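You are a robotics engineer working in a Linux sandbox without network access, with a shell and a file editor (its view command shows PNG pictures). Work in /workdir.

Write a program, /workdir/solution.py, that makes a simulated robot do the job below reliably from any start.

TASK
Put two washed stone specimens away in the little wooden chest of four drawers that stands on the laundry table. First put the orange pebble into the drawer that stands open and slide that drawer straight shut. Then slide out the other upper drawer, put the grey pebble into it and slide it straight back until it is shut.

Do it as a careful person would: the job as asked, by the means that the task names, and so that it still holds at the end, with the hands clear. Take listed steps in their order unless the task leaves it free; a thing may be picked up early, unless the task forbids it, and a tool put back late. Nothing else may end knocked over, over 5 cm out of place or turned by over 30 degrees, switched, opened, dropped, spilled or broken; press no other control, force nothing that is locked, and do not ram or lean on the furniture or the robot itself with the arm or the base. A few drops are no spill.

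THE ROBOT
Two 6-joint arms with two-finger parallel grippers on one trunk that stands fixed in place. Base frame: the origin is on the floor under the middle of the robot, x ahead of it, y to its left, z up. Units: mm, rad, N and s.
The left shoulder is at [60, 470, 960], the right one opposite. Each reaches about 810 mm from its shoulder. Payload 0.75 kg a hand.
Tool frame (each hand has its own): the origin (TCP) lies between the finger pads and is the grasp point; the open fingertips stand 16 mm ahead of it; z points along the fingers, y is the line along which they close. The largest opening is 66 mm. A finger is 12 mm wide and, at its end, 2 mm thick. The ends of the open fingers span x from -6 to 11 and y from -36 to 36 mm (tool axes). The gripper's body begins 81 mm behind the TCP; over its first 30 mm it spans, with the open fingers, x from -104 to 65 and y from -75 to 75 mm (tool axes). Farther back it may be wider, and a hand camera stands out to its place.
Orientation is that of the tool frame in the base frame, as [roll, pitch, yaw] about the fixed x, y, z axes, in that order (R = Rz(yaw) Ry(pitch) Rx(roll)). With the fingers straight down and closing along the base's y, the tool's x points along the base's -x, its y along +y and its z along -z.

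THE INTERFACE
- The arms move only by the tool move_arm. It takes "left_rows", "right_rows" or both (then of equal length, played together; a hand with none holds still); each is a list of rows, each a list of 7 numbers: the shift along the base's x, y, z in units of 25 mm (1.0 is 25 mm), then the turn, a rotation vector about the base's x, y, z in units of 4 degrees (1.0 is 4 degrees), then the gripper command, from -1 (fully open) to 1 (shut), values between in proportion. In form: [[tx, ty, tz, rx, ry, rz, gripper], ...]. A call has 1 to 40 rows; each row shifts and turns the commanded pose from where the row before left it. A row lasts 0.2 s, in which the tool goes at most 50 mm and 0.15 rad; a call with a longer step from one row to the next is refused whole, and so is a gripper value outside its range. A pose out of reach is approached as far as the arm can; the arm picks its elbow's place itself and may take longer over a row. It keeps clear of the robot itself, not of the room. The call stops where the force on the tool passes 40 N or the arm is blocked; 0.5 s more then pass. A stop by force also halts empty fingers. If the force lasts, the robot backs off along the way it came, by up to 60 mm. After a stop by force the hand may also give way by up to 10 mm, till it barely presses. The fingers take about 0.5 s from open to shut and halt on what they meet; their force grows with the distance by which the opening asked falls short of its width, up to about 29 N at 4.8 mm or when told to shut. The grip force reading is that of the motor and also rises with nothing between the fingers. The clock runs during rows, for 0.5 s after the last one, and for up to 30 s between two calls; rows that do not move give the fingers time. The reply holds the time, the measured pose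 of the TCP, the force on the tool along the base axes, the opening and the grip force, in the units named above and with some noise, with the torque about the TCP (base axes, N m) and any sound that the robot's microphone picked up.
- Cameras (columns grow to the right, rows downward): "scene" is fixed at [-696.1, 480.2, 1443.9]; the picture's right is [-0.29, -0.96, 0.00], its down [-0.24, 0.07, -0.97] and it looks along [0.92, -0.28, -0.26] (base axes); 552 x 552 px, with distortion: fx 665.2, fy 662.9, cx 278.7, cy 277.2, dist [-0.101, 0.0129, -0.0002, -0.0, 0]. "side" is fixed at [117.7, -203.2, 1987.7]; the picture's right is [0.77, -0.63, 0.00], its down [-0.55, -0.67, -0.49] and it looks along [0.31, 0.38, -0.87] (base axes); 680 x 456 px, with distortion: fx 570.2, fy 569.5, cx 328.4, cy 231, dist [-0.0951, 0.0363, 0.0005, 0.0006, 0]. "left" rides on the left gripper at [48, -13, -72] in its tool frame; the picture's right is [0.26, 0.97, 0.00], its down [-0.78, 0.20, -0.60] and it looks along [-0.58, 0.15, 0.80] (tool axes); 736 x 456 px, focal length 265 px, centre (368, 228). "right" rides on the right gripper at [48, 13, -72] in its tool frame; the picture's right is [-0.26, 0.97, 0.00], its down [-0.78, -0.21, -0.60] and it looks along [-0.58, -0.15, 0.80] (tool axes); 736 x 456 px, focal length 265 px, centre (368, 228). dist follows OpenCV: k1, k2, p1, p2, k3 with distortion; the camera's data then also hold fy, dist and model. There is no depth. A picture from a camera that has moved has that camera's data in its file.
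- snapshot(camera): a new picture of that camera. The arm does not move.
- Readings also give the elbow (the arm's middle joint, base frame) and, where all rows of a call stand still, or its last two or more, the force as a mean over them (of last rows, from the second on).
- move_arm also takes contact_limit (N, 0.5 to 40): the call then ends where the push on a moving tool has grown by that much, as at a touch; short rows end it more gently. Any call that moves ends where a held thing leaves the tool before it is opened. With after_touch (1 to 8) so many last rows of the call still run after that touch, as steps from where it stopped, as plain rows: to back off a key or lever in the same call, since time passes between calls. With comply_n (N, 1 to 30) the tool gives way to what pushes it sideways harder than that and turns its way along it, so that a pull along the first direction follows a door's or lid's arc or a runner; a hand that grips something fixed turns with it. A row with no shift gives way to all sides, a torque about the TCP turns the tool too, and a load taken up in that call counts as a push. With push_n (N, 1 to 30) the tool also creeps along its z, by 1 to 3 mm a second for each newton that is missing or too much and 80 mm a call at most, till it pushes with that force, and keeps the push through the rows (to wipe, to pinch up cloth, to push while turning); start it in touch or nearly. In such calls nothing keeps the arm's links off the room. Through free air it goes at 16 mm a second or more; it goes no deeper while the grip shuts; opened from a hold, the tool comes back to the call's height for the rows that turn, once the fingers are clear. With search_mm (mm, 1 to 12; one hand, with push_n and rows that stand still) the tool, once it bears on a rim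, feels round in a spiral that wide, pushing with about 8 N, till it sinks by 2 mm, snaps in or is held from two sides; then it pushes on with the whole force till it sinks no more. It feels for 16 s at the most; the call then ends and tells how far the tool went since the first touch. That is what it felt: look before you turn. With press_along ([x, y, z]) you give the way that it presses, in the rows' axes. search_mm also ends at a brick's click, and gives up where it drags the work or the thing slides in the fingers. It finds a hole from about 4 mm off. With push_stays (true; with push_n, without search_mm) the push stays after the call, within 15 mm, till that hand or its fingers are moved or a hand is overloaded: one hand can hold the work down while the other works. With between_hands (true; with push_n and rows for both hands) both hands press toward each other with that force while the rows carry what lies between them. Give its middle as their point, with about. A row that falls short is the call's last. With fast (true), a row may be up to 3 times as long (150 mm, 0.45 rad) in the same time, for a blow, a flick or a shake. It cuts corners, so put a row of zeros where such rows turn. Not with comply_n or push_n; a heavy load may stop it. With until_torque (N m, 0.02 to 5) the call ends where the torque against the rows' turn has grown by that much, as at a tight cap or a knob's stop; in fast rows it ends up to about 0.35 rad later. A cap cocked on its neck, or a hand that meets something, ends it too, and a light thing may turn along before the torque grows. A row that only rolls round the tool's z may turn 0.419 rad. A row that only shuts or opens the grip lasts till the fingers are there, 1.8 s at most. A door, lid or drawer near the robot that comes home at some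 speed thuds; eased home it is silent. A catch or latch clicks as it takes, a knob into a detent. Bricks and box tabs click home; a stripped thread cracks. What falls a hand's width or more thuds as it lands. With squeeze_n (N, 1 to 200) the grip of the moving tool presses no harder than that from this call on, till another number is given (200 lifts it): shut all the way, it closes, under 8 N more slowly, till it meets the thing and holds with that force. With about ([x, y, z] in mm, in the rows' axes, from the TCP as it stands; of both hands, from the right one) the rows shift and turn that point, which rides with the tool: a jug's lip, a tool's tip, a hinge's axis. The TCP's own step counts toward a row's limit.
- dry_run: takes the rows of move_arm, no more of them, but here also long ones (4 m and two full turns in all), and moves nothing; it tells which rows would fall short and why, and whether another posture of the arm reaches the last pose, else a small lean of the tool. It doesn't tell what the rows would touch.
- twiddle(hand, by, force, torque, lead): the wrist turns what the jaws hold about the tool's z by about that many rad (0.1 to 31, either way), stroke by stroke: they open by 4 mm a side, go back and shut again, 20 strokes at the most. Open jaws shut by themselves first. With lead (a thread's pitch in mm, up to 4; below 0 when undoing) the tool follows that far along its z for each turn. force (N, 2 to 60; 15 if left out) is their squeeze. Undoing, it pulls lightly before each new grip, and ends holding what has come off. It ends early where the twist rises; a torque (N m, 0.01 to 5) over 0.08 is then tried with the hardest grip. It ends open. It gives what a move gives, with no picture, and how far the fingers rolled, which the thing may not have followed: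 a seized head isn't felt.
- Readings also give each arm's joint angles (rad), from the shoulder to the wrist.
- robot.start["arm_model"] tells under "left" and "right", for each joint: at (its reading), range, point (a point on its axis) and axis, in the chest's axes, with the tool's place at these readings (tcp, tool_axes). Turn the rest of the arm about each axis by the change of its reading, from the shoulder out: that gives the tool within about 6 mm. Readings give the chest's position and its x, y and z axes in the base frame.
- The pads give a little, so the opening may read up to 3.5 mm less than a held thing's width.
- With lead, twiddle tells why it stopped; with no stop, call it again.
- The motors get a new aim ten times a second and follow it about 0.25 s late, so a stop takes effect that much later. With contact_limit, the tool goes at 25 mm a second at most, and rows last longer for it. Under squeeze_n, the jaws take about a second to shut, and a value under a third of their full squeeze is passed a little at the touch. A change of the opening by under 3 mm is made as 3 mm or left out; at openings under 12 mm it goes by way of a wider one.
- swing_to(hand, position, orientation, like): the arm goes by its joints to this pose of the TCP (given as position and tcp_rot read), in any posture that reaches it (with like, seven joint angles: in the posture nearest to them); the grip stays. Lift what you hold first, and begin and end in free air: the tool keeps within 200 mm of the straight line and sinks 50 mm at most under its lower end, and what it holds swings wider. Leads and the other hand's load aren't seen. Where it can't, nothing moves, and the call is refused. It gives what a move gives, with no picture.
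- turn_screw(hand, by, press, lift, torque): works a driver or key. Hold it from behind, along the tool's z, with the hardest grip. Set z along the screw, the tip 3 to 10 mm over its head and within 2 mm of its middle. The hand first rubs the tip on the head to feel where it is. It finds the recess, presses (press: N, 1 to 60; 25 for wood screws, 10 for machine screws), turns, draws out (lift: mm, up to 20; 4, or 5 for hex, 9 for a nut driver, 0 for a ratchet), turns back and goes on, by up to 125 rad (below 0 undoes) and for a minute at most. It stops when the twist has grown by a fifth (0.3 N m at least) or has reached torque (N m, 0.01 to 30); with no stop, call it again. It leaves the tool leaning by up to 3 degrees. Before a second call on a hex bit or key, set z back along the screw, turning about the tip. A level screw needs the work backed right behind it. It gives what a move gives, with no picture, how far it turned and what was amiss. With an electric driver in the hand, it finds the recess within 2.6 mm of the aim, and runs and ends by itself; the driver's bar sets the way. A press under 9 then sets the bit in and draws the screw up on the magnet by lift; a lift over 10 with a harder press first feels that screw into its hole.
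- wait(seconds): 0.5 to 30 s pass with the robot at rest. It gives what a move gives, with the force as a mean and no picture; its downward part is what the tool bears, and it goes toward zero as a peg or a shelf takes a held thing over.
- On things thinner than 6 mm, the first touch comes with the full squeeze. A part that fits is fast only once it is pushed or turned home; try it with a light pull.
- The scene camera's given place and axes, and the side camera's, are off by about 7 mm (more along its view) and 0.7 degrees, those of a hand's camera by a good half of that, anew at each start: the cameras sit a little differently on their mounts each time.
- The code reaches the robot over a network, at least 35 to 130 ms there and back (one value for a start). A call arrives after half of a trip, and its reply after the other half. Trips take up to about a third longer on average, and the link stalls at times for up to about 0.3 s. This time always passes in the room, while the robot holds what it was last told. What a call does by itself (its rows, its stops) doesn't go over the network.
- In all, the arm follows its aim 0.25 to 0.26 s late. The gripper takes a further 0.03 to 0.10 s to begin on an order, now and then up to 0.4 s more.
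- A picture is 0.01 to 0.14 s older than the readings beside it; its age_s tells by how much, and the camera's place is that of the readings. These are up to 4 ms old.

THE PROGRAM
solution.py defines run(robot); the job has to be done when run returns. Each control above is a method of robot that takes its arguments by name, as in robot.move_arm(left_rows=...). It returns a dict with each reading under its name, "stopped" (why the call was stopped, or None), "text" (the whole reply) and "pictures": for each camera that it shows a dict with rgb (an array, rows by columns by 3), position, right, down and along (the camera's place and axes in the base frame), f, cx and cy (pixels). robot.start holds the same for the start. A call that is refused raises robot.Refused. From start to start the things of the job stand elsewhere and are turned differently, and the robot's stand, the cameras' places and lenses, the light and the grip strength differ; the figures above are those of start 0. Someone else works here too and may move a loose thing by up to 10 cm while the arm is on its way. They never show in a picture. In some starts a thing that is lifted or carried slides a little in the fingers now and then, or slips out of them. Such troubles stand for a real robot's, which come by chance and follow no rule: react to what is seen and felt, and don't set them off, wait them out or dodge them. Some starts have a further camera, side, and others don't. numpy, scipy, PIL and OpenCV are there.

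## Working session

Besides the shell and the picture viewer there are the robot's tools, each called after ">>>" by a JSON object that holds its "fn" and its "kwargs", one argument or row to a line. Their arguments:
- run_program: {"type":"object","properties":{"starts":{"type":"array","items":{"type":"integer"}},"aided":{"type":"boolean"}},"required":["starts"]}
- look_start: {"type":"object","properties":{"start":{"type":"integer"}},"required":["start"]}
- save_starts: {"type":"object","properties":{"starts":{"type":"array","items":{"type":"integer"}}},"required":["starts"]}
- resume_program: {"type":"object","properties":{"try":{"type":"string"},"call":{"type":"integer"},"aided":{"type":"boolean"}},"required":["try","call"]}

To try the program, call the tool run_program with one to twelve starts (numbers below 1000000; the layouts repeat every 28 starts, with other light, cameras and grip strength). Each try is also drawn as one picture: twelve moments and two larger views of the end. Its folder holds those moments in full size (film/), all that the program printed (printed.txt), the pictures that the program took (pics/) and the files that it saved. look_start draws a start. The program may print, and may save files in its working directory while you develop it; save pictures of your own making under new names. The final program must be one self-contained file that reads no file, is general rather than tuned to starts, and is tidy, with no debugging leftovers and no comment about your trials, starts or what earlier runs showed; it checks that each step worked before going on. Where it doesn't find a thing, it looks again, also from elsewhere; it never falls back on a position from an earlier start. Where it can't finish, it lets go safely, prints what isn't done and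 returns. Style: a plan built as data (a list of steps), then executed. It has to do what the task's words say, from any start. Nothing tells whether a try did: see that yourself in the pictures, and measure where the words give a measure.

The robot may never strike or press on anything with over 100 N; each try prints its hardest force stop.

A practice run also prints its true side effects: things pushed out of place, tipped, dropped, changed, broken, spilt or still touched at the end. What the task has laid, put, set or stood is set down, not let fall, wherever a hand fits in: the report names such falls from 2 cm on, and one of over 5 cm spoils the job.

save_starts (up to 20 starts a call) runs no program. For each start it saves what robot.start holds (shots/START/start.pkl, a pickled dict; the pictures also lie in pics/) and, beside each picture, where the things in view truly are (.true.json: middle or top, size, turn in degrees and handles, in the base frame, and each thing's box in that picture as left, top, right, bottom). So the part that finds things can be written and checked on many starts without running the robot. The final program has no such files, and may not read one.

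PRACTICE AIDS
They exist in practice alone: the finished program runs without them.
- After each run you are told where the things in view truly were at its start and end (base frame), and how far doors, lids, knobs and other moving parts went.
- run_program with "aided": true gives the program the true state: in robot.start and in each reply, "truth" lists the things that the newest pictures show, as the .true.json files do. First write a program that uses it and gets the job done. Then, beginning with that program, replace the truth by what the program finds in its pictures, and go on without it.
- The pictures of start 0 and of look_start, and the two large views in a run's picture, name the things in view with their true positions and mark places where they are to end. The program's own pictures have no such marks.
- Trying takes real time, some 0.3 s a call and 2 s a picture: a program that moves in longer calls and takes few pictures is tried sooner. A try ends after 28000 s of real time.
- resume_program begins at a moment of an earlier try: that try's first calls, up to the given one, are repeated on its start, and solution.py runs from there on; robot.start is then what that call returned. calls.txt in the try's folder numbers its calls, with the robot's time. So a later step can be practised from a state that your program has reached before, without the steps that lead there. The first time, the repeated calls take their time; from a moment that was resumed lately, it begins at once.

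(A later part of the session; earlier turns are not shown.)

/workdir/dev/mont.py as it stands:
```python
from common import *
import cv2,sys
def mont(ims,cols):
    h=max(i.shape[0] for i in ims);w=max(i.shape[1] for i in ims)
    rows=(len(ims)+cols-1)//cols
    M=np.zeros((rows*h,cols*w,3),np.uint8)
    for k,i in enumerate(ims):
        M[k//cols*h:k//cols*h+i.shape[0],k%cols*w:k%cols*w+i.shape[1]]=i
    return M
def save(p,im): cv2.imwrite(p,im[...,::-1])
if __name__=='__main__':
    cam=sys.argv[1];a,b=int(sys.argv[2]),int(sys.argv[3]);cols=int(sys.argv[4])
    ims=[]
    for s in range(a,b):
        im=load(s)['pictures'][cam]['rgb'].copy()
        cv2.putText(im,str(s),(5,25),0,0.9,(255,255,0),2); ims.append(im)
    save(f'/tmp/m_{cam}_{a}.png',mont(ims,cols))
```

```bash
cd /workdir && cat src/10_geometry.py src/20_model.py src/30_pictures.py
```

```text
"""Put the orange and the grey pebble away in the upper drawers of the little chest.

Lengths are in mm and angles in rad. The chest's frame has its origin on the table under the
middle of the front, x into the chest, y to the left and z up.
"""
from contextlib import contextmanager, suppress
from dataclasses import dataclass
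from itertools import product
from typing import NamedTuple

import cv2
import numpy as np
from scipy.spatial import cKDTree
from scipy.spatial.transform import Rotation

# ------------------------------------------------------------------------------------ geometry

X_AXIS, Y_AXIS, UP = np.eye(3)


class Trouble(Exception):
    """A step cannot be done."""


def unit(vector):
    return np.asarray(vector, float) / np.linalg.norm(vector)


def rotation(vector):
    return cv2.Rodrigues(np.asarray(vector, float))[0]


def rotation_vector(matrix):
    return Rotation.from_matrix(matrix).as_rotvec()


def corners(xs, ys, zs):
    return np.array(list(product(xs, ys, zs)), float)


class Pose(NamedTuple):
    p: np.ndarray
    R: np.ndarray

    def __matmul__(self, other):
        return Pose(self.p + self.R @ other.p, self.R @ other.R)

    def inverse(self):
        return Pose(-self.R.T @ self.p, self.R.T)

    def outer(self, points):
        """Points of this frame, in the frame around it."""
        return np.asarray(points, float) @ self.R.T + self.p

    def inner(self, points):
        """Points of the frame around, in this frame."""
        return (np.asarray(points, float) - self.p) @ self.R

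    def shifted(self, shift):
        return Pose(self.p + shift, self.R)

    def nudged(self, change):
        return Pose(self.p + change[:3], rotation(change[3:6]) @ self.R)

    def change_to(self, other):
        return np.r_[other.p - self.p, rotation_vector(other.R @ self.R.T)]


def line(start, end, step, turn_step=0.1):
    """Evenly spaced poses after start, up to end."""
    change = start.change_to(end)
    count = int(max(np.linalg.norm(change[:3]) / step, np.linalg.norm(change[3:]) / turn_step)) + 1
    return [start.nudged(change * (i + 1) / count) for i in range(count)]


def aim(tilt, heading, closing=None):
    """Tool axes with the fingers tilted from straight down toward a heading.

    The fingers close as nearly as they can along the level direction at the angle closing,
    which by default lies across the heading.
    """
    closing = heading + np.pi / 2 if closing is None else closing
    z = np.array([np.sin(tilt) * np.cos(heading), np.sin(tilt) * np.sin(heading), -np.cos(tilt)])
    y = np.array([np.cos(closing), np.sin(closing), 0.0])
    y = unit(y - z * (y @ z))
    return np.c_[np.cross(y, z), y, z]


# ------------------------------------------------------------------------------- the robot's build

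SIDES = {"left": -1, "right": 1}
UPPER_ARM, FOREARM, HAND = np.array([60.0, 0.0, 300.0]), 300.0, 199.7
JOINT_LOW = np.array([-2.9, -1.7, 0.48, -2.9, 0.2, -2.9])
JOINT_HIGH = np.array([2.9, 1.15, 2.95, 2.9, 2.12, 2.9])
FULL_OPENING = 66.0
FINGERTIP = 16.0


def shoulder(hand):
    return np.array([60.0, -470.0 * SIDES[hand], 960.0])


def forward(hand, q):
    """The tool's pose at the joint angles q, and each joint's axis and a point on it."""
    side = SIDES[hand]
    links = ((side * UP, np.zeros(3)), (Y_AXIS, UPPER_ARM), (Y_AXIS, FOREARM * UP),
             (side * UP, np.zeros(3)), (Y_AXIS, np.zeros(3)), (side * UP, HAND * UP))
    p, R, axes, points = shoulder(hand), np.eye(3), [], []
    for angle, (axis, link) in zip(q, links):
        axes.append(R @ axis)
        points.append(p)
        R = R @ rotation(axis * angle)
        p = p + R @ link
    return Pose(p, R), np.array(axes), np.array(points)


def inverse(hand, tool):
    """The joint angles that give the tool this pose; the elbow is straight if it is too far."""
    side = SIDES[hand]
    wrist = tool.p - HAND * tool.R[:, 2] - shoulder(hand)
    upper, crook = np.linalg.norm(UPPER_ARM), np.arctan2(UPPER_ARM[0], UPPER_ARM[2])
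    waist = np.arctan2(wrist[1], wrist[0])
    bend = np.arccos(np.clip((wrist @ wrist - upper ** 2 - FOREARM ** 2) / (2 * upper * FOREARM), -1, 1))
    lift = (np.arctan2(np.hypot(wrist[0], wrist[1]), wrist[2]) - crook
            - np.arctan2(FOREARM * np.sin(bend), upper + FOREARM * np.cos(bend)))
    M = (rotation(UP * waist) @ rotation(Y_AXIS * (lift + bend + crook))).T @ tool.R
    return np.array([side * waist, lift, bend + crook, side * np.arctan2(M[1, 2], M[0, 2]),
                     np.arccos(np.clip(M[2, 2], -1, 1)), side * np.arctan2(M[2, 1], -M[2, 0])])


def finger_wedge(side, opening, length):
    """Corners of the last part of a finger, in the tool's frame."""
    return np.array([[x, side * (opening / 2 + y), FINGERTIP - s] for s in (0, length)
                     for x in (-1.55 - 0.361 * s, 8.13 + 0.202 * s)
                     for y in (0.099 * s, 2.05 + 0.435 * s)])


def finger_root(side, opening):
    """Corners of the thick part of a finger, in the tool's frame."""
    outline = ((18, -33), (25, -38), (28, -45), (26, -52), (19, -57), (19, -66), (-24, -62),
               (-26, -48), (-22, -38))
    return np.array([[x, side * (opening / 2 + y), z] for x, z in outline for y in (5.5, 28)])


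# ------------------------------------------------------------------------------- the chest's build

TABLE_HEIGHT = 900.0
CHEST_DEPTH, CHEST_HALF_WIDTH, CHEST_HEIGHT = 85.5, 110.0, 149.6
DRAWER_Y = (53.8, -53.8)
DRAWER_HALF_WIDTH, DRAWER_FACE, DRAWER_BOTTOM, DRAWER_RIM = 47.9, -1.9, 76.2, 139.6
DRAWER_ROUNDING, DRAWER_BOTTOM_ROUNDING = 10.8, 6.1
DRAWER_TRAVEL, DRAWER_LENGTH, DRAWER_FLOOR, DRAWER_WALL, TOP_BOARD = 55.0, 71.0, 80.0, 4.5, 6.0
KNOB_RADIUS, KNOB_END, KNOB_HEIGHT, LOWER_KNOB_HEIGHT = 5.5, -17.4, 111.0, 42.6


class Part(NamedTuple):
    points: np.ndarray
    is_knob: bool
    drawer: int


def knob_middle(drawer, opening):
    return np.array([(DRAWER_FACE + KNOB_END) / 2 - opening, DRAWER_Y[drawer], KNOB_HEIGHT])


def drawer_shell(drawer, opening):
    """Corners of the part of an upper drawer that stands out of the chest."""
    quarter = np.linspace(0, np.pi / 2, 4)
    levels = [(DRAWER_RIM, 0)] + [(DRAWER_BOTTOM + DRAWER_BOTTOM_ROUNDING * (1 - np.sin(a)),
                                   DRAWER_BOTTOM_ROUNDING * (1 - np.cos(a))) for a in quarter]
    points = []
    for (z, inset), side in product(levels, (1, -1)):
        radius = DRAWER_ROUNDING - inset
        points += [[DRAWER_FACE + DRAWER_ROUNDING - radius * np.cos(a) - opening,
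                    side * (DRAWER_HALF_WIDTH - DRAWER_ROUNDING + radius * np.sin(a)), z]
                   for a in quarter]
        points.append([12, side * (DRAWER_HALF_WIDTH - inset), z])
    return np.array(points) + DRAWER_Y[drawer] * Y_AXIS


def chest_parts(openings):
    """The chest as convex parts, the body first; drawer is -1 for those that never slide."""
    parts = [Part(corners((0, CHEST_DEPTH), (-CHEST_HALF_WIDTH, CHEST_HALF_WIDTH), (0, CHEST_HEIGHT)),
                  False, -1)]
    circle = np.linspace(0, 2 * np.pi, 14, endpoint=False)
    knob = np.array([[x, KNOB_RADIUS * np.cos(a), KNOB_RADIUS * np.sin(a)]
                     for x in (DRAWER_FACE, KNOB_END) for a in circle])
    for drawer, (y, opening) in enumerate(zip(DRAWER_Y, openings)):
        if opening > 12:
            parts.append(Part(drawer_shell(drawer, opening), False, drawer))
        parts.append(Part(knob + [-opening, y, KNOB_HEIGHT], True, drawer))
        parts.append(Part(knob + [0, y, LOWER_KNOB_HEIGHT], True, -1))
    return parts


# ------------------------------------------------------------------------------------ pictures


def ramp(values, low, high):
    return np.clip((values - low) / (high - low), 0, 1).astype(np.float32)


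def sample(image, pixels):
    pixels = np.asarray(pixels, np.float32)
    return cv2.remap(image, pixels[..., 0], pixels[..., 1], cv2.INTER_LINEAR,
                     borderMode=cv2.BORDER_REPLICATE)


def fill_hull(image, pixels, value=1):
    cv2.fillConvexPoly(image, cv2.convexHull(np.clip(pixels, -9000, 9000).astype(np.int32)), value)


class View:
    """A picture without distortion, with its colours as log ratios against the pale surfaces."""

    def __init__(self, picture):
        rgb = picture["rgb"]
        self.focal = np.array([picture["f"], picture.get("fy", picture["f"])])
        self.centre = np.array([picture["cx"], picture["cy"]]) - 0.5
        if "dist" in picture:
            matrix = np.r_[np.c_[np.diag(self.focal), self.centre], [UP]]
            rgb = cv2.undistort(rgb, matrix, np.array(picture["dist"], float))
        axes = np.c_[picture["right"], picture["down"], picture["along"]]
        self.camera = Pose(np.array(picture["position"], float), Rotation.from_matrix(axes).as_matrix())
        self.size = np.array(rgb.shape[1::-1])
        self.clear = np.ones(rgb.shape[:2], np.float32)
        self.hand = self.q = None

        red, self.green, self.blue = cv2.split(cv2.GaussianBlur(rgb.astype(np.float32), (0, 0), 0.7))
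        r, g, b = np.log(red + 4), np.log(self.green + 4), np.log(self.blue + 4)
        light = (r + g + b) / 3
        pale = (light >= np.percentile(light, 65)) & (np.abs(r - b) <= max(0.5, np.percentile(np.abs(r - b), 20)))
        if not pale.any():
            pale = light >= np.median(light)
        self.redness, self.yellowness, self.light = (
            value - np.median(value[pale]) for value in (r - g, g - b, light))
        self.wood = (ramp(self.yellowness, 0.2, 0.4) * ramp(self.redness, -0.02, 0.06)
                     * ramp(self.light, -2.6, -2.3))

    def pixels(self, local):
        """Where points of the camera's own frame lie in the picture."""
        return local[..., :2] / np.maximum(local[..., 2:], 5) * self.focal + self.centre

    def rays(self, pixels):
        """Directions through pixels, in the camera's own frame."""
        flat = (np.asarray(pixels, float) - self.centre) / self.focal
        return np.concatenate([flat, np.ones_like(flat[..., :1])], axis=-1)

    def shows(self, local, margin=4):
        """Whether points of the camera's own frame are in the picture and not hidden by the hand."""
        pixels = self.pixels(local)
        within = (local[..., 2] > 10) & ((pixels > margin) & (pixels < self.size - margin)).all(-1)
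        column, row = np.moveaxis(np.where(within[..., None], pixels, 0).round().astype(int), -1, 0)
        return within & (self.clear[row, column] > 0.5)

    def hide(self, local, grow=4):
        """Mark the part of the picture that a convex body of the camera's own frame covers."""
        cover = np.zeros(self.clear.shape, np.uint8)
        fill_hull(cover, self.pixels(local))
        self.clear[cv2.dilate(cover, np.ones((2 * grow + 1, 2 * grow + 1), np.uint8)) > 0] = 0


class Across:
    """Samples of a picture on short lines across an expected edge, half a pixel apart."""

    SPARE = 8

    def __init__(self, pixels, normals, reach):
        steps = np.arange(-2 * reach - self.SPARE, 2 * reach + self.SPARE + 1) / 2
        self.offsets, self.reach = steps[self.SPARE:-self.SPARE], reach
        lines = pixels[:, None] + normals[:, None] * steps[:, None]
        along = 1.2 * np.c_[-normals[:, 1], normals[:, 0]][:, None]
        self.lines = (lines - along, lines, lines + along)

    def read(self, image):
        """A function that gives the image's values so many pixels farther out."""
        values = sum(sample(image, points) for points in self.lines) / 3
        return lambda shift: values[:, self.SPARE + int(2 * shift):][:, :len(self.offsets)]

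    def best(self, score, slope):
        """For each line, the offset of the steepest slope near the best score, and that score."""
        rows = np.arange(len(score))
        peak = (score * (1 - 0.4 * np.abs(self.offsets) / self.reach)).argmax(1)
        near = np.clip(peak[:, None] + np.arange(-3, 4), 0, len(self.offsets) - 1)
        weight = slope[rows[:, None], near]
        weight = np.maximum(weight - 0.6 * weight.max(1, keepdims=True), 0) + 1e-9
        return (self.offsets[near] * weight).sum(1) / weight.sum(1), score[rows, peak]


def rim(view, local, spacing):
    """Points along the outline of a convex body of the camera's frame.

    Gives the points, their outward normals in the picture, and the outline's corners there.
    """
    pixels = view.pixels(local)
    order = cv2.convexHull(pixels.astype(np.float32), returnPoints=False)[:, 0]
    sides = np.roll(pixels[order], -1, 0) - pixels[order]
    lengths = np.linalg.norm(sides, axis=1) + 1e-9
    ends = np.r_[0, np.cumsum(lengths)]
    places = np.arange(0.5, ends[-1], max(spacing, ends[-1] / 400))
    side = np.searchsorted(ends, places) - 1
    part = ((places - ends[side]) / lengths[side])[:, None]
    first, second = local[order[side]], local[np.roll(order, -1)[side]]
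    near, far = np.maximum(first[:, 2:], 5) * part, np.maximum(second[:, 2:], 5) * (1 - part)
    normals = np.c_[sides[side, 1], -sides[side, 0]] / lengths[side, None]
    return first + (second - first) * near / (near + far), normals, pixels[order]


def covered(outline, pixels, margin=0):
    sides = np.roll(outline, -1, 0) - outline
    normals = np.c_[sides[:, 1], -sides[:, 0]] / (np.linalg.norm(sides, axis=1)[:, None] + 1e-9)
    return (pixels @ normals.T - (outline * normals).sum(1) < margin).all(1)


def edge_errors(view, camera, points, normals, found):
    """How far found edges lie outside the points' pictures, and how the camera's pose moves those."""
    local = camera.inner(points)
    slopes = normals * view.focal
    slopes = np.c_[slopes, -(slopes * local[:, :2]).sum(1) / local[:, 2]] / local[:, 2:] @ camera.R.T
    return found - (view.pixels(local) * normals).sum(1), np.c_[-slopes, np.cross(slopes, points - camera.p)]


def edge_weights(errors, reach):
    return 1 / (1 + (errors / max(0.7, reach / 5)) ** 2) ** 2 / max(1.5, reach / 2) ** 2


def fit_mount(view, opening, nominal):
    """The hand camera's pose on the tool, from the outline of the dark fingers in its picture."""
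    mount, stiffness = nominal, 1 / np.array([3, 3, 3, 0.005, 0.005, 0.005]) ** 2
    for reach in (30, 20, 12, 8, 5, 3, 3):
        local, normals = (np.concatenate(both) for both in zip(
            *(rim(view, mount.inner(finger_wedge(side, opening, 41)), 6)[:2] for side in (1, -1))))
        keep = view.shows(local) & (mount.outer(local)[:, 2] > FINGERTIP - 40)
        points, normals, pixels = mount.outer(local[keep]), normals[keep], view.pixels(local[keep])
        across = Across(pixels, normals, reach)
        green = across.read(view.green)
        slope = green(1) - green(-1)
        offset, score = across.best(slope / (green(-3) + 15), slope)
        for _ in range(3):
            errors, jacobian = edge_errors(view, mount, points, normals, (pixels * normals).sum(1) + offset)
            weighted = jacobian.T * (score > 0.5) * edge_weights(errors, reach) * 2
            mount = mount.nudged(np.linalg.solve(weighted @ jacobian + np.diag(stiffness),
                                                 weighted @ errors - stiffness * nominal.change_to(mount)))
    return mount, np.mean((score > 0.5) & (np.abs(errors) < 1))


class Edges(NamedTuple):
    """The chest's outline as a camera should see it, and where the picture has an edge near it."""
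    points: np.ndarray
    normals: np.ndarray
    drawer: np.ndarray
    offset: np.ndarray
    found: np.ndarray
    sure: np.ndarray


def chest_edges(view, camera, openings, reach):
    """Seek the outline of the wood, and of the knobs if reach is short; camera is in the chest's frame."""
    parts = chest_parts(openings)
    rims = [rim(view, camera.inner(part.points), 2.5 if part.is_knob else 5) for part in parts]
    pieces = []
    for part, (local, normals, own) in zip(parts, rims):
        pixels, keep = view.pixels(local), view.shows(local)
        on_wood = np.zeros(len(local), bool)
        for other, (_, _, outline) in zip(parts, rims):
            if outline is own or (part.is_knob and other.is_knob):
                continue
            if not part.is_knob:
                keep &= ~covered(outline, pixels, 2)
                continue
            on_wood |= covered(outline, pixels)
            if other.drawer not in (-1, part.drawer):
                keep &= ~covered(outline, pixels, 3)
        if reach > 8 or camera.p[0] > part.points[:, 0].max() - 5:
            keep &= ~on_wood
        pieces.append((local[keep], normals[keep], on_wood[keep], np.full(keep.sum(), part.drawer)))
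    local, normals, on_wood, drawer = (np.concatenate(column) for column in zip(*pieces))
    if len(local) < 10:
        return None
    pixels = view.pixels(local)
    across = Across(pixels, normals, reach)
    wood, blue, red, yellow, clear = (across.read(image) for image in (
        view.wood, view.blue, view.redness, view.yellowness, view.clear))
    warmer = np.maximum(yellow(-3.5) + red(-3.5), yellow(-2) + red(-2)) - yellow(2.5) - red(2.5)
    brown = np.maximum(np.maximum(wood(-3.5), wood(-2)) * (1 - wood(2.5)),
                       ramp(warmer, 0.2, 0.4) * (1 - ramp(yellow(2.5), 0.3, 0.5)))
    border = (blue(1) - blue(-1)) / (blue(3) + 20) * brown
    knob = 2.5 * (red(-1) - red(1)) * (red(-2.5) - red(2.5) > 0.05) * wood(2.5)
    offset, score = across.best(np.where(on_wood[:, None], knob, border) * (clear(0) > 0.9),
                                np.where(on_wood[:, None], red(-1) - red(1), blue(1) - blue(-1)))
    return Edges(camera.outer(local), normals, drawer, offset, (pixels * normals).sum(1) + offset, score > 0.13)


def turn_onto_wood(view, camera, openings, reach):
    """The small turn of the camera that best lays the chest's shape on the wood in the picture."""
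    coarse = 4
    width, height = view.size // coarse
    shape = np.zeros((height, width), np.float32)
    for part in chest_parts(openings):
        if not part.is_knob:
            fill_hull(shape, view.pixels(camera.inner(part.points)) / coarse)
    if shape.sum() < 5:
        return np.zeros(3)
    margin = int(reach * view.focal[0] / coarse) + 1
    wood = cv2.resize((view.wood - 0.45) * view.clear, (width, height), interpolation=cv2.INTER_AREA)
    match = cv2.matchTemplate(np.pad(wood, margin), 2 * shape - cv2.dilate(shape, np.ones((9, 9), np.uint8)),
                              cv2.TM_CCORR)
    shift = (np.array(cv2.minMaxLoc(match)[3]) - margin) * coarse
    middle = np.argwhere(shape > 0).mean(0)[::-1] * coarse
    return camera.R @ np.cross(unit(view.rays(middle + shift)), unit(view.rays(middle)))
```

```bash
cd /workdir && cat src/40_estimate.py src/50_finding.py src/60_room.py; cat dev/trace.py dev/log.py dev/build.py
```

```text
# -------------------------------------------------------- where the chest and the hands truly are

CHEST, OPENINGS, WOBBLE = slice(0, 4), slice(4, 6), slice(24, 30)
ARM_ERRORS = {"left": slice(6, 15), "right": slice(15, 24)}
ARM_SPREAD = np.r_[np.radians([1.5, 0.8, 0.8, 3.5, 1.5, 2.5]), 4, 4, 4]


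class Estimate:
    """A Kalman filter fed with the chest's outline in the pictures.

    Its state is the chest's place and yaw, how far each upper drawer is open, each arm's joint
    offsets and base shift, and the error of the one picture at hand.
    """

    def __init__(self):
        self.state = np.zeros(30)
        self.state[2] = TABLE_HEIGHT
        self.covariance = np.diag(np.r_[1, 1, 4, 0.01, 0.1, 0.1, ARM_SPREAD, ARM_SPREAD, np.ones(6)] ** 2)
        self.mounts = {}

    @property
    def chest(self):
        return Pose(self.state[:3].copy(), rotation(UP * self.state[3]))

    @property
    def yaw(self):
        return self.state[3]

    @property
    def table(self):
        return self.state[2]

    @property
    def openings(self):
        return self.state[OPENINGS].copy()

    def copy(self):
        twin = Estimate()
        twin.take(self)
        return twin

    def take(self, other):
        self.state, self.covariance, self.mounts = other.state.copy(), other.covariance.copy(), other.mounts

    def reset(self, indices, values, spreads):
        self.state[indices] = values
        self.covariance[indices, :] = self.covariance[:, indices] = 0
        self.covariance[indices, indices] = np.square(spreads)

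    def put_chest(self, x, y, yaw):
        self.reset([0, 1, 3], [x, y, yaw], [20, 20, 0.12])

    def put_drawer(self, drawer, opening, spread=1.5):
        self.reset([OPENINGS.start + drawer], [opening], [spread])

    def loosen_chest(self, spread):
        self.covariance[[0, 1, 3], [0, 1, 3]] += np.array([spread, spread, spread / 150]) ** 2

    def supposing(self, place, openings):
        """A copy that has the chest roughly at a place (x, y, yaw), and its drawers open by so much."""
        rival = self.copy()
        rival.put_chest(*place)
        for drawer, opening in enumerate(openings):
            rival.put_drawer(drawer, opening, 4 if opening else 0.5)
        return rival

    def slid(self, drawer, opening, knob):
        """A copy in which a drawer is open by so much, and the chest has followed its knob for the rest."""
        rival = self.copy()
        rival.state[:2] += (knob - self.chest.outer(knob_middle(drawer, opening)))[:2]
        rival.put_drawer(drawer, opening, 4)
        rival.loosen_chest(4)
        return rival

    def tool(self, hand, q):
        """The true pose of a tool when its joints read q."""
        errors = self.state[ARM_ERRORS[hand]]
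        return forward(hand, q + errors[:6])[0].shifted(errors[6:])

    def joints(self, hand, tool):
        """What the joints read when the tool truly has this pose."""
        errors = self.state[ARM_ERRORS[hand]]
        return inverse(hand, tool.shifted(-errors[6:])) - errors[:6]

    def camera(self, view):
        return self.tool(view.hand, view.q) @ self.mounts[view.hand] if view.hand else view.camera

    def camera_at_chest(self, view):
        """The camera's pose in the chest's frame, and how it changes with the state."""
        chest, camera, slopes = self.chest, self.camera(view), np.zeros((6, len(self.state)))
        if view.hand:
            block = ARM_ERRORS[view.hand]
            errors = self.state[block]
            _, axes, points = forward(view.hand, view.q + errors[:6])
            slopes[:, block] = np.c_[np.c_[np.cross(axes, camera.p - errors[6:] - points), axes].T, np.eye(6, 3)]
        slopes[:, CHEST] = -np.c_[np.eye(6, 3), np.r_[np.cross(UP, camera.p - chest.p), UP]]
        slopes[:, WOBBLE] = np.eye(6)
        return chest.inverse() @ camera.nudged(self.state[WOBBLE]), np.kron(np.eye(2), chest.R.T) @ slopes

    def absorb(self, views, rivals=None):
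        """Take in pictures if the chest can be matched in all of them; tells whether it could.

        With rival estimates to start from, the one that matches best is taken on.
        """
        best, lead = None, 0
        for rival in rivals or [self]:
            trial, total = rival.copy(), 0
            for view in views:
                total += trial.match(view)
                if total < 0:
                    break
            if total > lead:
                best, lead = trial, total
        if best:
            self.take(best)
        return best is not None

    def match(self, view):
        """Update by a picture; gives by how many outline points it agrees, endlessly few if it does not."""
        trials = [self.copy(), self.copy()]
        counts = [trial.fit(view, search) for trial, search in zip(trials, (False, True))]
        best = int(np.argmax([agree - differ for agree, differ in counts]))
        agree, differ = counts[best]
        self.take(trials[best])
        return agree - differ if agree >= max(60, 1.5 * differ) else -np.inf

    def fit(self, view, search):
        """Update by a picture; gives how many outline points then agree with it, and how many do not."""
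        wobble = (0.7, 0.003) if view.hand else (8, 0.012)
        self.reset(np.r_[WOBBLE], 0, np.repeat(wobble, 3))
        self.loosen_chest(0.5)
        before, stiffness = self.state.copy(), np.linalg.inv(self.covariance)
        if search:
            camera, slopes = self.camera_at_chest(view)
            spread = np.diag(slopes @ self.covariance @ slopes.T)
            doubt = np.sqrt(spread[:3].max() / (camera.p @ camera.p) + spread[3:].max())
            turn = turn_onto_wood(view, camera, self.openings, min(0.04 + 4 * doubt, 0.45))
            self.state[WOBBLE.start + 3:] = self.chest.R @ turn
        for reach in (24, 24, 16, 10, 6, 4, 3, 3)[0 if search else 2:]:
            openings = self.openings
            edges = chest_edges(view, self.camera_at_chest(view)[0], openings, reach)
            if edges is None:
                return 0, 0
            slides = edges.drawer[:, None] == [0, 1]
            for _ in range(3):
                camera, slopes = self.camera_at_chest(view)
                points = edges.points - np.outer(slides @ (self.openings - openings), X_AXIS)
                errors, by_camera = edge_errors(view, camera, points, edges.normals, edges.found)
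                jacobian = by_camera @ slopes
                jacobian[:, OPENINGS] = by_camera[:, :1] * slides
                weighted = jacobian.T * edges.sure * edge_weights(errors, reach)
                information = weighted @ jacobian + stiffness
                self.state += np.linalg.solve(information, weighted @ errors - stiffness @ (self.state - before))
        self.covariance = np.linalg.inv(information)
        agree = int((edges.sure & (np.abs(errors) < 1.5)).sum())
        return agree, len(errors) - agree


# ------------------------------------------------------------------------------- finding the things

WORK_LOW, WORK_HIGH = np.array([150.0, -550.0]), np.array([800.0, 620.0])


def chest_guesses(views, estimate, count=3):
    """Places (x, y, yaw) on the table where the chest's shape best covers wood in the pictures."""
    places = corners(*(np.arange(low, high, 14) for low, high in zip(WORK_LOW + [150, 0], WORK_HIGH)),
                     [estimate.table])
    box = chest_parts((0, 0))[0].points
    filling = corners((10, 75), np.linspace(-100, 100, 6), np.linspace(12, 138, 4))
    yaws = (0.0, -0.35, 0.35)
    scores = np.zeros((len(yaws), len(places)))
    for view, (index, yaw) in product(views, enumerate(yaws)):
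        camera, turn, wood = estimate.camera(view), rotation(UP * yaw), view.wood * view.clear
        local = camera.inner(places[:, None] + filling @ turn.T)
        outline = view.pixels(camera.inner(places[:, None] + box @ turn.T))
        low, high = outline.min(1), outline.max(1)
        area = 0.8 * (high - low).prod(1) + 1
        shared = area * (sample(wood, view.pixels(local)) * view.shows(local)).mean(1)
        (left, top), (right, bottom) = (np.clip(edge, 0, view.size).astype(int).T
                                        for edge in (low - (high - low) / 5, high + (high - low) / 5))
        sums = cv2.integral(wood)
        around = sums[bottom, right] - sums[top, right] - sums[bottom, left] + sums[top, left]
        scores[index] += (0.5 if view.hand else 1) * shared / (area + np.maximum(around - shared, 0))
    guesses = []
    while len(guesses) < count and scores.max() > 0.15:
        index, best = np.unravel_index(scores.argmax(), scores.shape)
        guesses.append((*places[best, :2], yaws[index]))
        scores[:, np.linalg.norm(places - places[best], axis=1) < 120] = 0
    return guesses


def orange_tint(view):
    hue = 1 - ramp(view.yellowness - view.redness, 0.15, 0.3)
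    return ((view.redness + view.yellowness) / 0.6 * hue * ramp(view.yellowness, 0, 0.1)
            * ramp(view.light, -2.2, -1.8))


def grey_tint(view):
    blueness = -view.redness - view.yellowness - 0.06 * view.light
    usable = (view.light > -1.6) & (np.abs(blueness) < 0.3) & (view.clear > 0)
    small = np.where(usable, 128 + 400 * blueness, 128).astype(np.uint8)[::4, ::4]
    ground = cv2.resize(cv2.medianBlur(small, 41).astype(np.float32), tuple(view.size))
    return cv2.GaussianBlur(np.clip(blueness - (ground - 128) / 400, -0.05, 1), (0, 0), 1.0) / 0.12 * (view.light > -1.8)


@dataclass(frozen=True)
class Pebble:
    name: str
    tint: object
    width: float
    height: float


ORANGE = Pebble("orange pebble", orange_tint, 34.5, 20.0)
GREY = Pebble("grey pebble", grey_tint, 35.5, 29.0)


class Stone(NamedTuple):
    """A pebble as an ellipsoid: its centre, and its squared half axes as a matrix."""
    centre: np.ndarray
    shape: np.ndarray

    def width(self, direction):
        return 2 * np.sqrt(direction @ self.shape @ direction)

    def points(self):
        directions = box_skin(-np.ones(3), np.ones(3), 0.7)
        directions /= np.linalg.norm(directions, axis=1, keepdims=True)
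        return self.centre + directions @ np.linalg.cholesky(self.shape).T

    def inside(self, pose):
        return Stone(pose.inner(self.centre), pose.R.T @ self.shape @ pose.R)


class Sighting(NamedTuple):
    stone: Stone
    score: float
    whole: bool


def patches(mask, least=20):
    """Convex outlines of the patches of a mask."""
    mask = cv2.morphologyEx(mask.astype(np.uint8), cv2.MORPH_OPEN, np.ones((3, 3), np.uint8))
    outlines = cv2.findContours(mask, cv2.RETR_LIST, cv2.CHAIN_APPROX_SIMPLE)[0]
    return [cv2.convexHull(outline)[:, 0] for outline in outlines
            if -cv2.contourArea(outline, oriented=True) >= least]


def ellipsoid(view, camera, outline, level, height):
    """Centre and squared half axes (a matrix) of a lying, rounded thing with its middle at a level."""
    rays = view.rays(outline) @ camera.R.T
    ray = unit(rays.mean(0))
    if ray[2] > -0.15:
        return None
    across = unit(np.cross(UP, ray) + 1e-9 * X_AXIS)
    basis = np.array([across, np.cross(ray, across)])
    distance = (level - camera.p[2]) / ray[2]
    moments = cv2.moments((rays @ basis.T / (rays @ ray)[:, None] * distance).astype(np.float32))
    if distance < 30 or moments["m00"] < 1:
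        return None
    ray = ray * distance + np.array([moments["m10"], moments["m01"]]) @ basis / moments["m00"]
    seen = 4 * np.array([[moments["mu20"], moments["mu11"]], [moments["mu11"], moments["mu02"]]]) / moments["m00"]
    unfold = np.linalg.inv(basis[:, :2])
    shape = np.diag([0, 0, height ** 2 / 4])
    shape[:2, :2] = unfold @ (seen - basis @ shape @ basis.T) @ unfold.T
    return camera.p + ray * (level - camera.p[2]) / ray[2], shape, seen, basis


def sightings(view, camera, pebble, floor):
    """What looks like this pebble lying on a floor at that height, the likeliest first."""
    tint, found = pebble.tint(view), []
    for outline in patches((tint > 0.45) & (view.clear > 0)):
        thing = ellipsoid(view, camera, outline, floor + pebble.height / 2, pebble.height)
        if thing is None or (thing[0][:2] < WORK_LOW).any() or (thing[0][:2] > WORK_HIGH).any():
            continue
        centre, shape, seen, basis = thing
        expected = basis @ np.diag([pebble.width, pebble.width, pebble.height]) ** 2 @ basis.T / 4
        ratios = np.sqrt(np.abs(np.linalg.eigvals(np.linalg.solve(expected, seen))))
        if ratios.min() < 0.35 or ratios.max() > 1.5:
            continue
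        body, halo, near = (np.zeros(tint.shape, np.uint8) for _ in range(3))
        for image, scale in ((body, 1), (near, 1.2), (halo, 1.7)):
            fill_hull(image, outline.mean(0) + (outline - outline.mean(0)) * scale)
        body, near, halo = body > 0, near > 0, (halo > near) & (view.clear > 0)
        if not halo.any():
            continue
        strength = np.median(tint[body])
        score = (np.exp(-2 * np.sum(np.log(ratios) ** 2) - np.log(max(strength, 0.01)) ** 2)
                 * np.mean(np.abs(tint[halo]) < 0.45) * np.mean(tint[body] > 0.45)
                 * ramp(np.percentile(view.light[halo], 75), -1.6, -1.0))
        whole = view.clear[near].min() > 0 and outline.min() > 2 and (outline < view.size - 3).all()
        found.append(Sighting(Stone(centre, shape), float(score), bool(whole)))
    return sorted(found, key=lambda sighting: -sighting.score)


# ------------------------------------------------------------------------------------ clearances


def solid_distance(*excess):
    """Signed distance to a prism, from the signed distances to its outlines at right angles."""
    excess = np.array(np.broadcast_arrays(*excess))
    return np.sqrt((np.maximum(excess, 0) ** 2).sum(0)) + np.minimum(excess.max(0), 0)


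def between(value, low, high):
    return np.maximum(low - value, value - high)


def chest_distance(points, openings, gripped=None):
    """Signed distance from points of the chest's frame to the chest, less a gripped drawer's knob."""
    x, y, z = np.moveaxis(points, -1, 0)
    body = solid_distance(between(x, 0, CHEST_DEPTH), np.abs(y) - CHEST_HALF_WIDTH, z - CHEST_HEIGHT)
    others = []
    for drawer, opening in enumerate(openings):
        aside, front = np.abs(y - DRAWER_Y[drawer]), DRAWER_FACE - opening
        plan = solid_distance(front + DRAWER_ROUNDING - x,
                              aside - DRAWER_HALF_WIDTH + DRAWER_ROUNDING) - DRAWER_ROUNDING
        hollow = np.maximum(plan + DRAWER_WALL, x - front - DRAWER_LENGTH)
        body = np.maximum(body, -np.maximum(hollow, between(z, DRAWER_FLOOR, CHEST_HEIGHT - TOP_BOARD)))
        others += [solid_distance(np.maximum(plan, -plan - DRAWER_WALL), between(z, DRAWER_BOTTOM, DRAWER_RIM), x - 10),
                   solid_distance(plan, between(z, DRAWER_BOTTOM, DRAWER_FLOOR), x - 10),
                   solid_distance(between(x, KNOB_END, 0), np.hypot(aside, z - LOWER_KNOB_HEIGHT) - KNOB_RADIUS)]
        if drawer != gripped:
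            others.append(solid_distance(between(x, KNOB_END - opening, front),
                                         np.hypot(aside, z - KNOB_HEIGHT) - KNOB_RADIUS))
    return np.min([body] + others, axis=0)


def box_skin(low, high, spacing=18):
    points = corners(*(np.linspace(a, b, int((b - a) / spacing) + 2) for a, b in zip(low, high)))
    return points[((points == low) | (points == high)).any(1)]


def finger_points(opening):
    return np.concatenate([finger_wedge(side, opening, length)[4:] for side in (1, -1) for length in range(0, 51, 3)]
                          + [finger_root(side, opening) for side in (1, -1)])


def hand_points(hand, opening):
    """Points all over a hand, in the tool's frame: fingers, rail, camera, mount and wrist."""
    lens = 13 * SIDES[hand]
    boxes = (((-30, -75, -100), (30, 75, -72)), ((30, lens - 16, -98), (65, lens + 16, -62)),
             ((-104, -38, -135), (-20, 38, -81)), ((-35, -35, -230), (35, 35, -100)))
    return np.concatenate([finger_points(opening)] + [box_skin(low, high) for low, high in boxes])


def placed(poses, points):
    return np.array([pose.outer(points) for pose in poses])


def chest_clearance(estimate, points, gripped=None):
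    return chest_distance(estimate.chest.inner(points), estimate.openings, gripped).min(-1)


import functools as _ft
np.set_printoptions(suppress=True,precision=1,linewidth=200)
_T=open('trace.txt','w');_depth=[0];_job=[None]
def _say(*a):
    j=_job[0];r=j.robot if j else None
    print((f'[{len(r.log):3d} {r.last["clock"]:5.0f}s]' if r else '')+' '*_depth[0],*a,file=_T,flush=True)
def _state():
    E=_job[0].estimate;return f'chest {E.state[:3]} yaw {np.degrees(E.yaw):.1f} o {E.openings}'
def _brief(x):
    if isinstance(x,Arm): return x.hand
    if isinstance(x,Pebble): return x.name
    if isinstance(x,Stone): return f'stone{x.centre}{2*np.sqrt(np.abs(np.linalg.eigvalsh(x.shape)))}'
    if isinstance(x,Pose): return f'pose{x.p}t{np.degrees(np.arccos(-x.R[2,2])):.0f}'
    if isinstance(x,View): return 'view'
    if isinstance(x,np.ndarray): return str(x) if x.size<4 else 'arr'
    if isinstance(x,(list,tuple)): return '('+' '.join(map(_brief,x))+')' if len(x)<4 else f'[{len(x)}..{_brief(x[-1])}]'
    if isinstance(x,float): return f'{x:.1f}'
    if isinstance(x,(Job,Estimate)): return ''
    return str(x)
def _wrap(f,pre=False,post=None):
    @_ft.wraps(f)
    def g(*a,**k):
        if a and isinstance(a[0],Job): _job[0]=a[0]
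        head=f.__name__+' '+' '.join(map(_brief,a))
        if pre: _say('>',head)
        _depth[0]+=1
        try: out=f(*a,**k)
        except Exception as e: _depth[0]-=1;_say('!',head,repr(e)[:200]);raise
        _depth[0]-=1;_say('<' if pre else '-',head,'=>',_brief(out),post(*a) if post else '')
        return out
    return g
for _n in 'survey_chest stow shut slide_out pick lower_into slide find_pebble find_chest put_aside'.split():
    if hasattr(Job,_n): setattr(Job,_n,_wrap(getattr(Job,_n),True,lambda *a:_state()))
for _n in 'leads spot lock_chest check_chest track_drawer lies_in look_into'.split():
    if hasattr(Job,_n): setattr(Job,_n,_wrap(getattr(Job,_n),False,(lambda *a:_state()) if _n not in('leads','spot') else None))
for _n in 'plan_grasp plan_descent plan_press'.split(): globals()[_n]=_wrap(globals()[_n])
def _lag(a,*r):
    return f'lag {a.pose.change_to(a.estimate.tool(a.hand,a.goal))*[1,1,1,57,57,57]} w {a.opening} F {a.robot.last[a.hand+"_ft_force"]} q2 {a.q[2]:.2f}'
Arm.open_to=_wrap(Arm.open_to,False,_lag)
_fo=Arm.follow
def _follow(a,path,free=True):
    _fo(a,path,free)
    if not free or np.abs(a.goal-a.q).max()>.02: _say('- follow',a.hand,'free' if free else 'touch',_lag(a))
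Arm.follow=_follow
_fit=Estimate.fit;_counts=[]
def _fit2(E,v,s): r=_fit(E,v,s);_counts.append(r);return r
Estimate.fit=_fit2;_ab=Estimate.absorb
def _ab2(E,views,rivals=None):
    _counts.clear();r=_ab(E,views,rivals);_say('  absorb',r,len(views),max(_counts,key=lambda c:c[0]-c[1],default=None));return r
Estimate.absorb=_ab2
PLAN=[(n,getattr(Job,f.__name__),a) for n,f,a in PLAN]
import pickle as _pk, time as _tm, traceback as _tb
class _Proxy:
    def __init__(s,r): s._r=r;s.start=r.start;s.Refused=r.Refused;s.log=[];s.last=r.start
    def __getattr__(s,n):
        def f(**k):
            try: out=getattr(s._r,n)(**k)
            except s._r.Refused as e: s.log.append((n,k,('refused',str(e))));print('REFUSED',n,e);raise
            s.log.append((n,k,dict(out)))
            if n!='snapshot': s.last=out
            if out.get('stopped'): print('  STOP call',len(s.log),out['stopped'][:150])
            return out
        return f
_run=run
def run(robot):
    p=_Proxy(robot);t=_tm.time()
    try: _run(p)
    finally:
        _pk.dump((dict(robot.start),p.log),open('log.pkl','wb'));print('real %.0f s'%(_tm.time()-t))
import glob,sys
src=''.join(open(f).read() for f in sorted(glob.glob('/workdir/src/*.py'))).rstrip()+'\n'
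open('/workdir/dev/prog.py','w').write(src)
if len(sys.argv)>1:
    tail=''.join('\n\n'+open(f'/workdir/dev/{n}.py').read() for n in sys.argv[1:] if n!='final')
    open('/workdir/solution.py','w').write(src+tail)
```

```bash
cd /workdir; ls dev runs; cat dev/replay.py dev/pics.py dev/common.py dev/lay.py dev/t12.py
```

```text
dev:
__pycache__
band.py
band2.py
build.py
common.py
crop.py
dv.py
fing.py
kin.py
lay.py
log.py
mont.py
mounts.pkl
out.png
pics.py
prog.py
replay.py
summ.py
t1.py
t10.py
t11.py
t12.py
t2.py
t3.py
t4.py
t5.py
t6.py
t7.py
t8.py
t9.py
trace.py
vis0.py
x1.py
x2.py
x3.py

runs:
003_start0
004_start0
005_start1
006_start21
006_start29
006_start8
007_start0
007_start29
007_start9
008_start0
008_start29
008_start3
009_start2
009_start29
009_start3
009_start5
010_start0
010_start1
010_start4
010_start6
from dv import *
import os
def views_of(run):
    """[(call, hand/camera name, picture, clear, camera Pose, estimate)] using the first survey for calibration"""
    f=f'/workdir/runs/{run}/views.pkl'
    st,L=pickle.load(open(f'/workdir/runs/{run}/log.pkl','rb'))
    class R: start=st
    E=Estimate();arms={h:Arm(R,h,E) for h in SIDES};out=[]
    for c,p in st['pictures'].items(): out.append([0,c,p,arms[c].view(p) if c in SIDES else View(p)])
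    for i,(n,k,r) in enumerate(L):
        if not isinstance(r,dict): continue
        if n!='snapshot':
            for a in arms.values(): a.read(r)
            continue
        c=k['camera'];p=r['pictures'][c];out.append([i+1,c,p,arms[c].view(p) if c in SIDES else View(p)])
    V=[o[3] for o in out if o[0] and o[1]=='left'][:3]
    assert E.absorb(V,[E.supposing(g,(0,55)) for g in chest_guesses(V,E,2)])
    return E,out
from dv import *
# usage: pics.py cols scale run:call ...   (call = number in trace.txt)
cols,sc=int(sys.argv[1]),float(sys.argv[2]);ims=[]
for a in sys.argv[3:]:
    run,calls=a.split(':');st,L=pickle.load(open(f'/workdir/runs/{run}/log.pkl','rb'))
    for c in map(int,calls.split(',')):
        while L[c-1][0]!='snapshot': c-=1
        im=cv2.resize(list(L[c-1][2]['pictures'].values())[0]['rgb'],None,fx=sc,fy=sc,interpolation=cv2.INTER_AREA)
        cv2.putText(im,f'{run[-7:]} {c}',(4,16),0,.5,(255,255,0),1);ims.append(im)
save('/workdir/dev/out.png',mont(ims,cols))
import pickle,json,glob,numpy as np
def load(s): return pickle.load(open(f'/workdir/shots/{s}/start.pkl','rb'))
def truth(s):
    t={}
    for f in glob.glob(f'/workdir/shots/{s}/pics/*.true.json'):
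        for x in json.load(open(f))['things']: t.setdefault(x['name'],x)
    return t
from dv import *
def layout(s):
    t=truth(s);sp=t['spray bottle']['centre'] if 'spray bottle' in t else [x for k,x in t.items() if k.startswith('spray')][-1]['centre']
    ch=np.array([sp[0]+263-42.5,min(x['centre'][1] for k,x in t.items() if k.startswith('spray'))+560])
    def stone(k):
        x=t[k];R=rotation(UP*np.radians(x['yaw']));return Stone(np.array(x['centre']),R@np.diag(np.array(x['size'])/2)**2@R.T)
    return ch,stone('agate pebble'),stone('granite pebble')
def world(s):
    class R: start=load(s)
    E=Estimate();arms={h:Arm(R,h,E) for h in SIDES};ch,a,g=layout(s);E.put_chest(*ch,0);return E,arms,a,g
tilt=lambda P:np.degrees(np.arccos(-P.R[2,2]))
if __name__=='__main__':
  from multiprocessing import Pool
  def f(s):
    E,arms,a,g=world(s);out=f'{s:2d} {E.chest.p[:2]}';t=time.time()
    for st,dr in((a,1),(g,0)):
        E.put_drawer(dr,55);E.put_drawer(1-dr,0);out+=' |'
        for h,A in arms.items():
            P=plan_grasp(A,st);L=st.inside(P) if P else Stone(PEBBLE_HOLD,np.diag([18.5,16,10])**2)
            fall,path=plan_descent(A,L,dr)
            k=plan_knob(A,dr)
            out+=f' {h[0]}: '+(f'g{tilt(P):2.0f}' if P else 'g--')+(f' t{tilt(path[-1]):2.0f} f{fall:4.1f}' if path else ' t-- f----')+(' k+' if k is not None else ' k-')
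    P=plan_press(arms['right'],E.chest)
    return out+(f' press {tilt(P):.0f} q2 {arms["right"].joints(P)[2]:.2f} {E.chest.inner(P.outer(PRESSING_TIP))[:2]}' if P else ' none')+f' {time.time()-t:.0f}s'
  with Pool(2) as p:
    for l in p.map(f,(0,1,4,7,9,13,15,19,21,24)): print(l)
from replay import *
ims=[]
for run,calls in (('010_start0',(30,32)),('010_start1',(33,35)),('010_start4',(51,53,142,144)),('010_start6',(31,33)),('009_start3',(13,16)),('009_start2',(13,15,16))):
    E,O=views_of(run)
    for c,name,p,v in O:
        if c in calls:
            dr=int(c<100)
            if c>100: E.put_drawer(0,55);E.put_drawer(1,0);E.loosen_chest(8)
            ok=E.absorb([v]);cam=E.camera_at_chest(v)[0]
            g=corners(np.arange(-50,-2,1.),DRAWER_Y[dr]+np.arange(-41,42,1.),[DRAWER_RIM]);u=v.pixels(cam.inner(g)).reshape(48,83,2)
            G,B=sample(v.green,u),sample(v.blue,u);k=np.percentile((B+2)/(G+2),30)
            ex=(B+2-k*(G+2))/(np.percentile(G,70)+15)
            m=cv2.morphologyEx((ex>.13).astype(np.uint8),cv2.MORPH_OPEN,np.ones((5,5),np.uint8))
            print(run,c,ok,'k %.2f G %.0f'%(k,np.percentile(G,70)),m.sum(),'p97 %.2f'%np.percentile(ex,97))
            col=cv2.remap(p['rgb'],u[...,0].astype('f4'),u[...,1].astype('f4'),1)
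            g3=lambda a:np.repeat((a*255).astype(np.uint8)[...,None],3,2)
            ims.append(cv2.resize(np.vstack([np.clip(col*1.8,0,255).astype('u1'),g3(ramp(ex,0,.4)),g3(m)]),None,fx=2,fy=2))
save('out.png',mont(ims,8))
```

```bash
cd /workdir && ls runs/010_start4 runs/010_start4/* | head -60; cat dev/dv.py; cat shots/13/pics/000_side.png.true.json 2>/dev/null | head -c 1800 || ls shots/13/pics
```

```text
runs/010_start4/calls.txt
runs/010_start4/film.png
runs/010_start4/log.pkl
runs/010_start4/printed.txt
runs/010_start4/solution.py
runs/010_start4/trace.txt

runs/010_start4:
calls.txt
film
film.png
log.pkl
pics
printed.txt
solution.py
trace.txt

runs/010_start4/film:
00_0s.png
01_13s.png
02_36s.png
03_55s.png
04_76s.png
05_100s.png
06_134s.png
07_163s.png
08_185s.png
09_226s.png
10_283s.png
11_327s.png

runs/010_start4/pics:
000_left.json
000_left.png
000_right.json
000_right.png
000_scene.json
000_scene.png
000_side.json
000_side.png
001_scene.json
001_scene.png
002_side.json
002_side.png
006_left.json
006_left.png
008_left.json
008_left.png
011_left.json
011_left.png
013_left.json
013_left.png
016_left.json
016_left.png
018_left.json
018_left.png
028_scene.json
028_scene.png
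029_side.json
029_side.png
import sys,pickle,time
sys.path.insert(0,'/workdir/dev')
from prog import *
import prog
from mont import mont,save
from common import load,truth
np.set_printoptions(linewidth=200,suppress=True,precision=1)
def rpose(r,h): return Pose(np.array(r[h+'_position']),Rotation.from_euler('xyz',r[h+'_tcp_rot']).as_matrix())
def rgb_of(pic):
    rgb=pic['rgb']
    if 'dist' in pic: rgb=cv2.undistort(rgb,np.array([[pic['f'],0,pic['cx']-.5],[0,pic['fy'],pic['cy']-.5],[0,0,1]]),np.array(pic['dist'],float))
    return rgb.copy()
def draw(rgb,v,E):
    im=rgb.copy();m=v.clear==0;im[m]=im[m]*.7+[0,0,50]
    cam=E.camera_at_chest(v)[0];e=chest_edges(v,cam,E.openings,3)
    if e is not None:
        for u,s,o in zip(v.pixels(cam.inner(e.points)),e.sure,e.offset): cv2.circle(im,tuple(u.round().astype(int)),1,(0,255,0) if s and abs(o)<1.5 else (255,0,0),-1)
    return im
def start_views(d,E):
    V={}
    for c,pic in d['pictures'].items():
        v=View(pic)
        if c in SIDES:
            T=rpose(d,c);w=d[c+'_grip_width'];E.mounts[c],g=fit_mount(v,w,T.inverse()@v.camera);v.hand=c;v.q=inverse(c,T);v.g=g
            for sd in(1,-1): v.hide(E.mounts[c].inner(finger_wedge(sd,w,56)));v.hide(E.mounts[c].inner(finger_root(sd,w)))
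        V[c]=v
    return V
def commands(run):
    """yield (hand, qc, q, reply, kwargs) for every motion call"""
    st,L=pickle.load(open(f'/workdir/runs/{run}/log.pkl','rb'));cmd={}
    for n,k,r in L:
        if n=='swing_to': cmd[k['hand']]=Pose(np.array(k['position']),Rotation.from_euler('xyz',k['orientation']).as_matrix())
        if n=='move_arm':
            for h in SIDES:
                if h+'_rows' in k:
                    for row in k[h+'_rows']: cmd[h]=cmd[h].nudged(np.r_[np.array(row[:3])*25,np.radians(row[3:6])*4])
                    yield h,inverse(h,cmd[h]),inverse(h,rpose(r,h)),r,k
```

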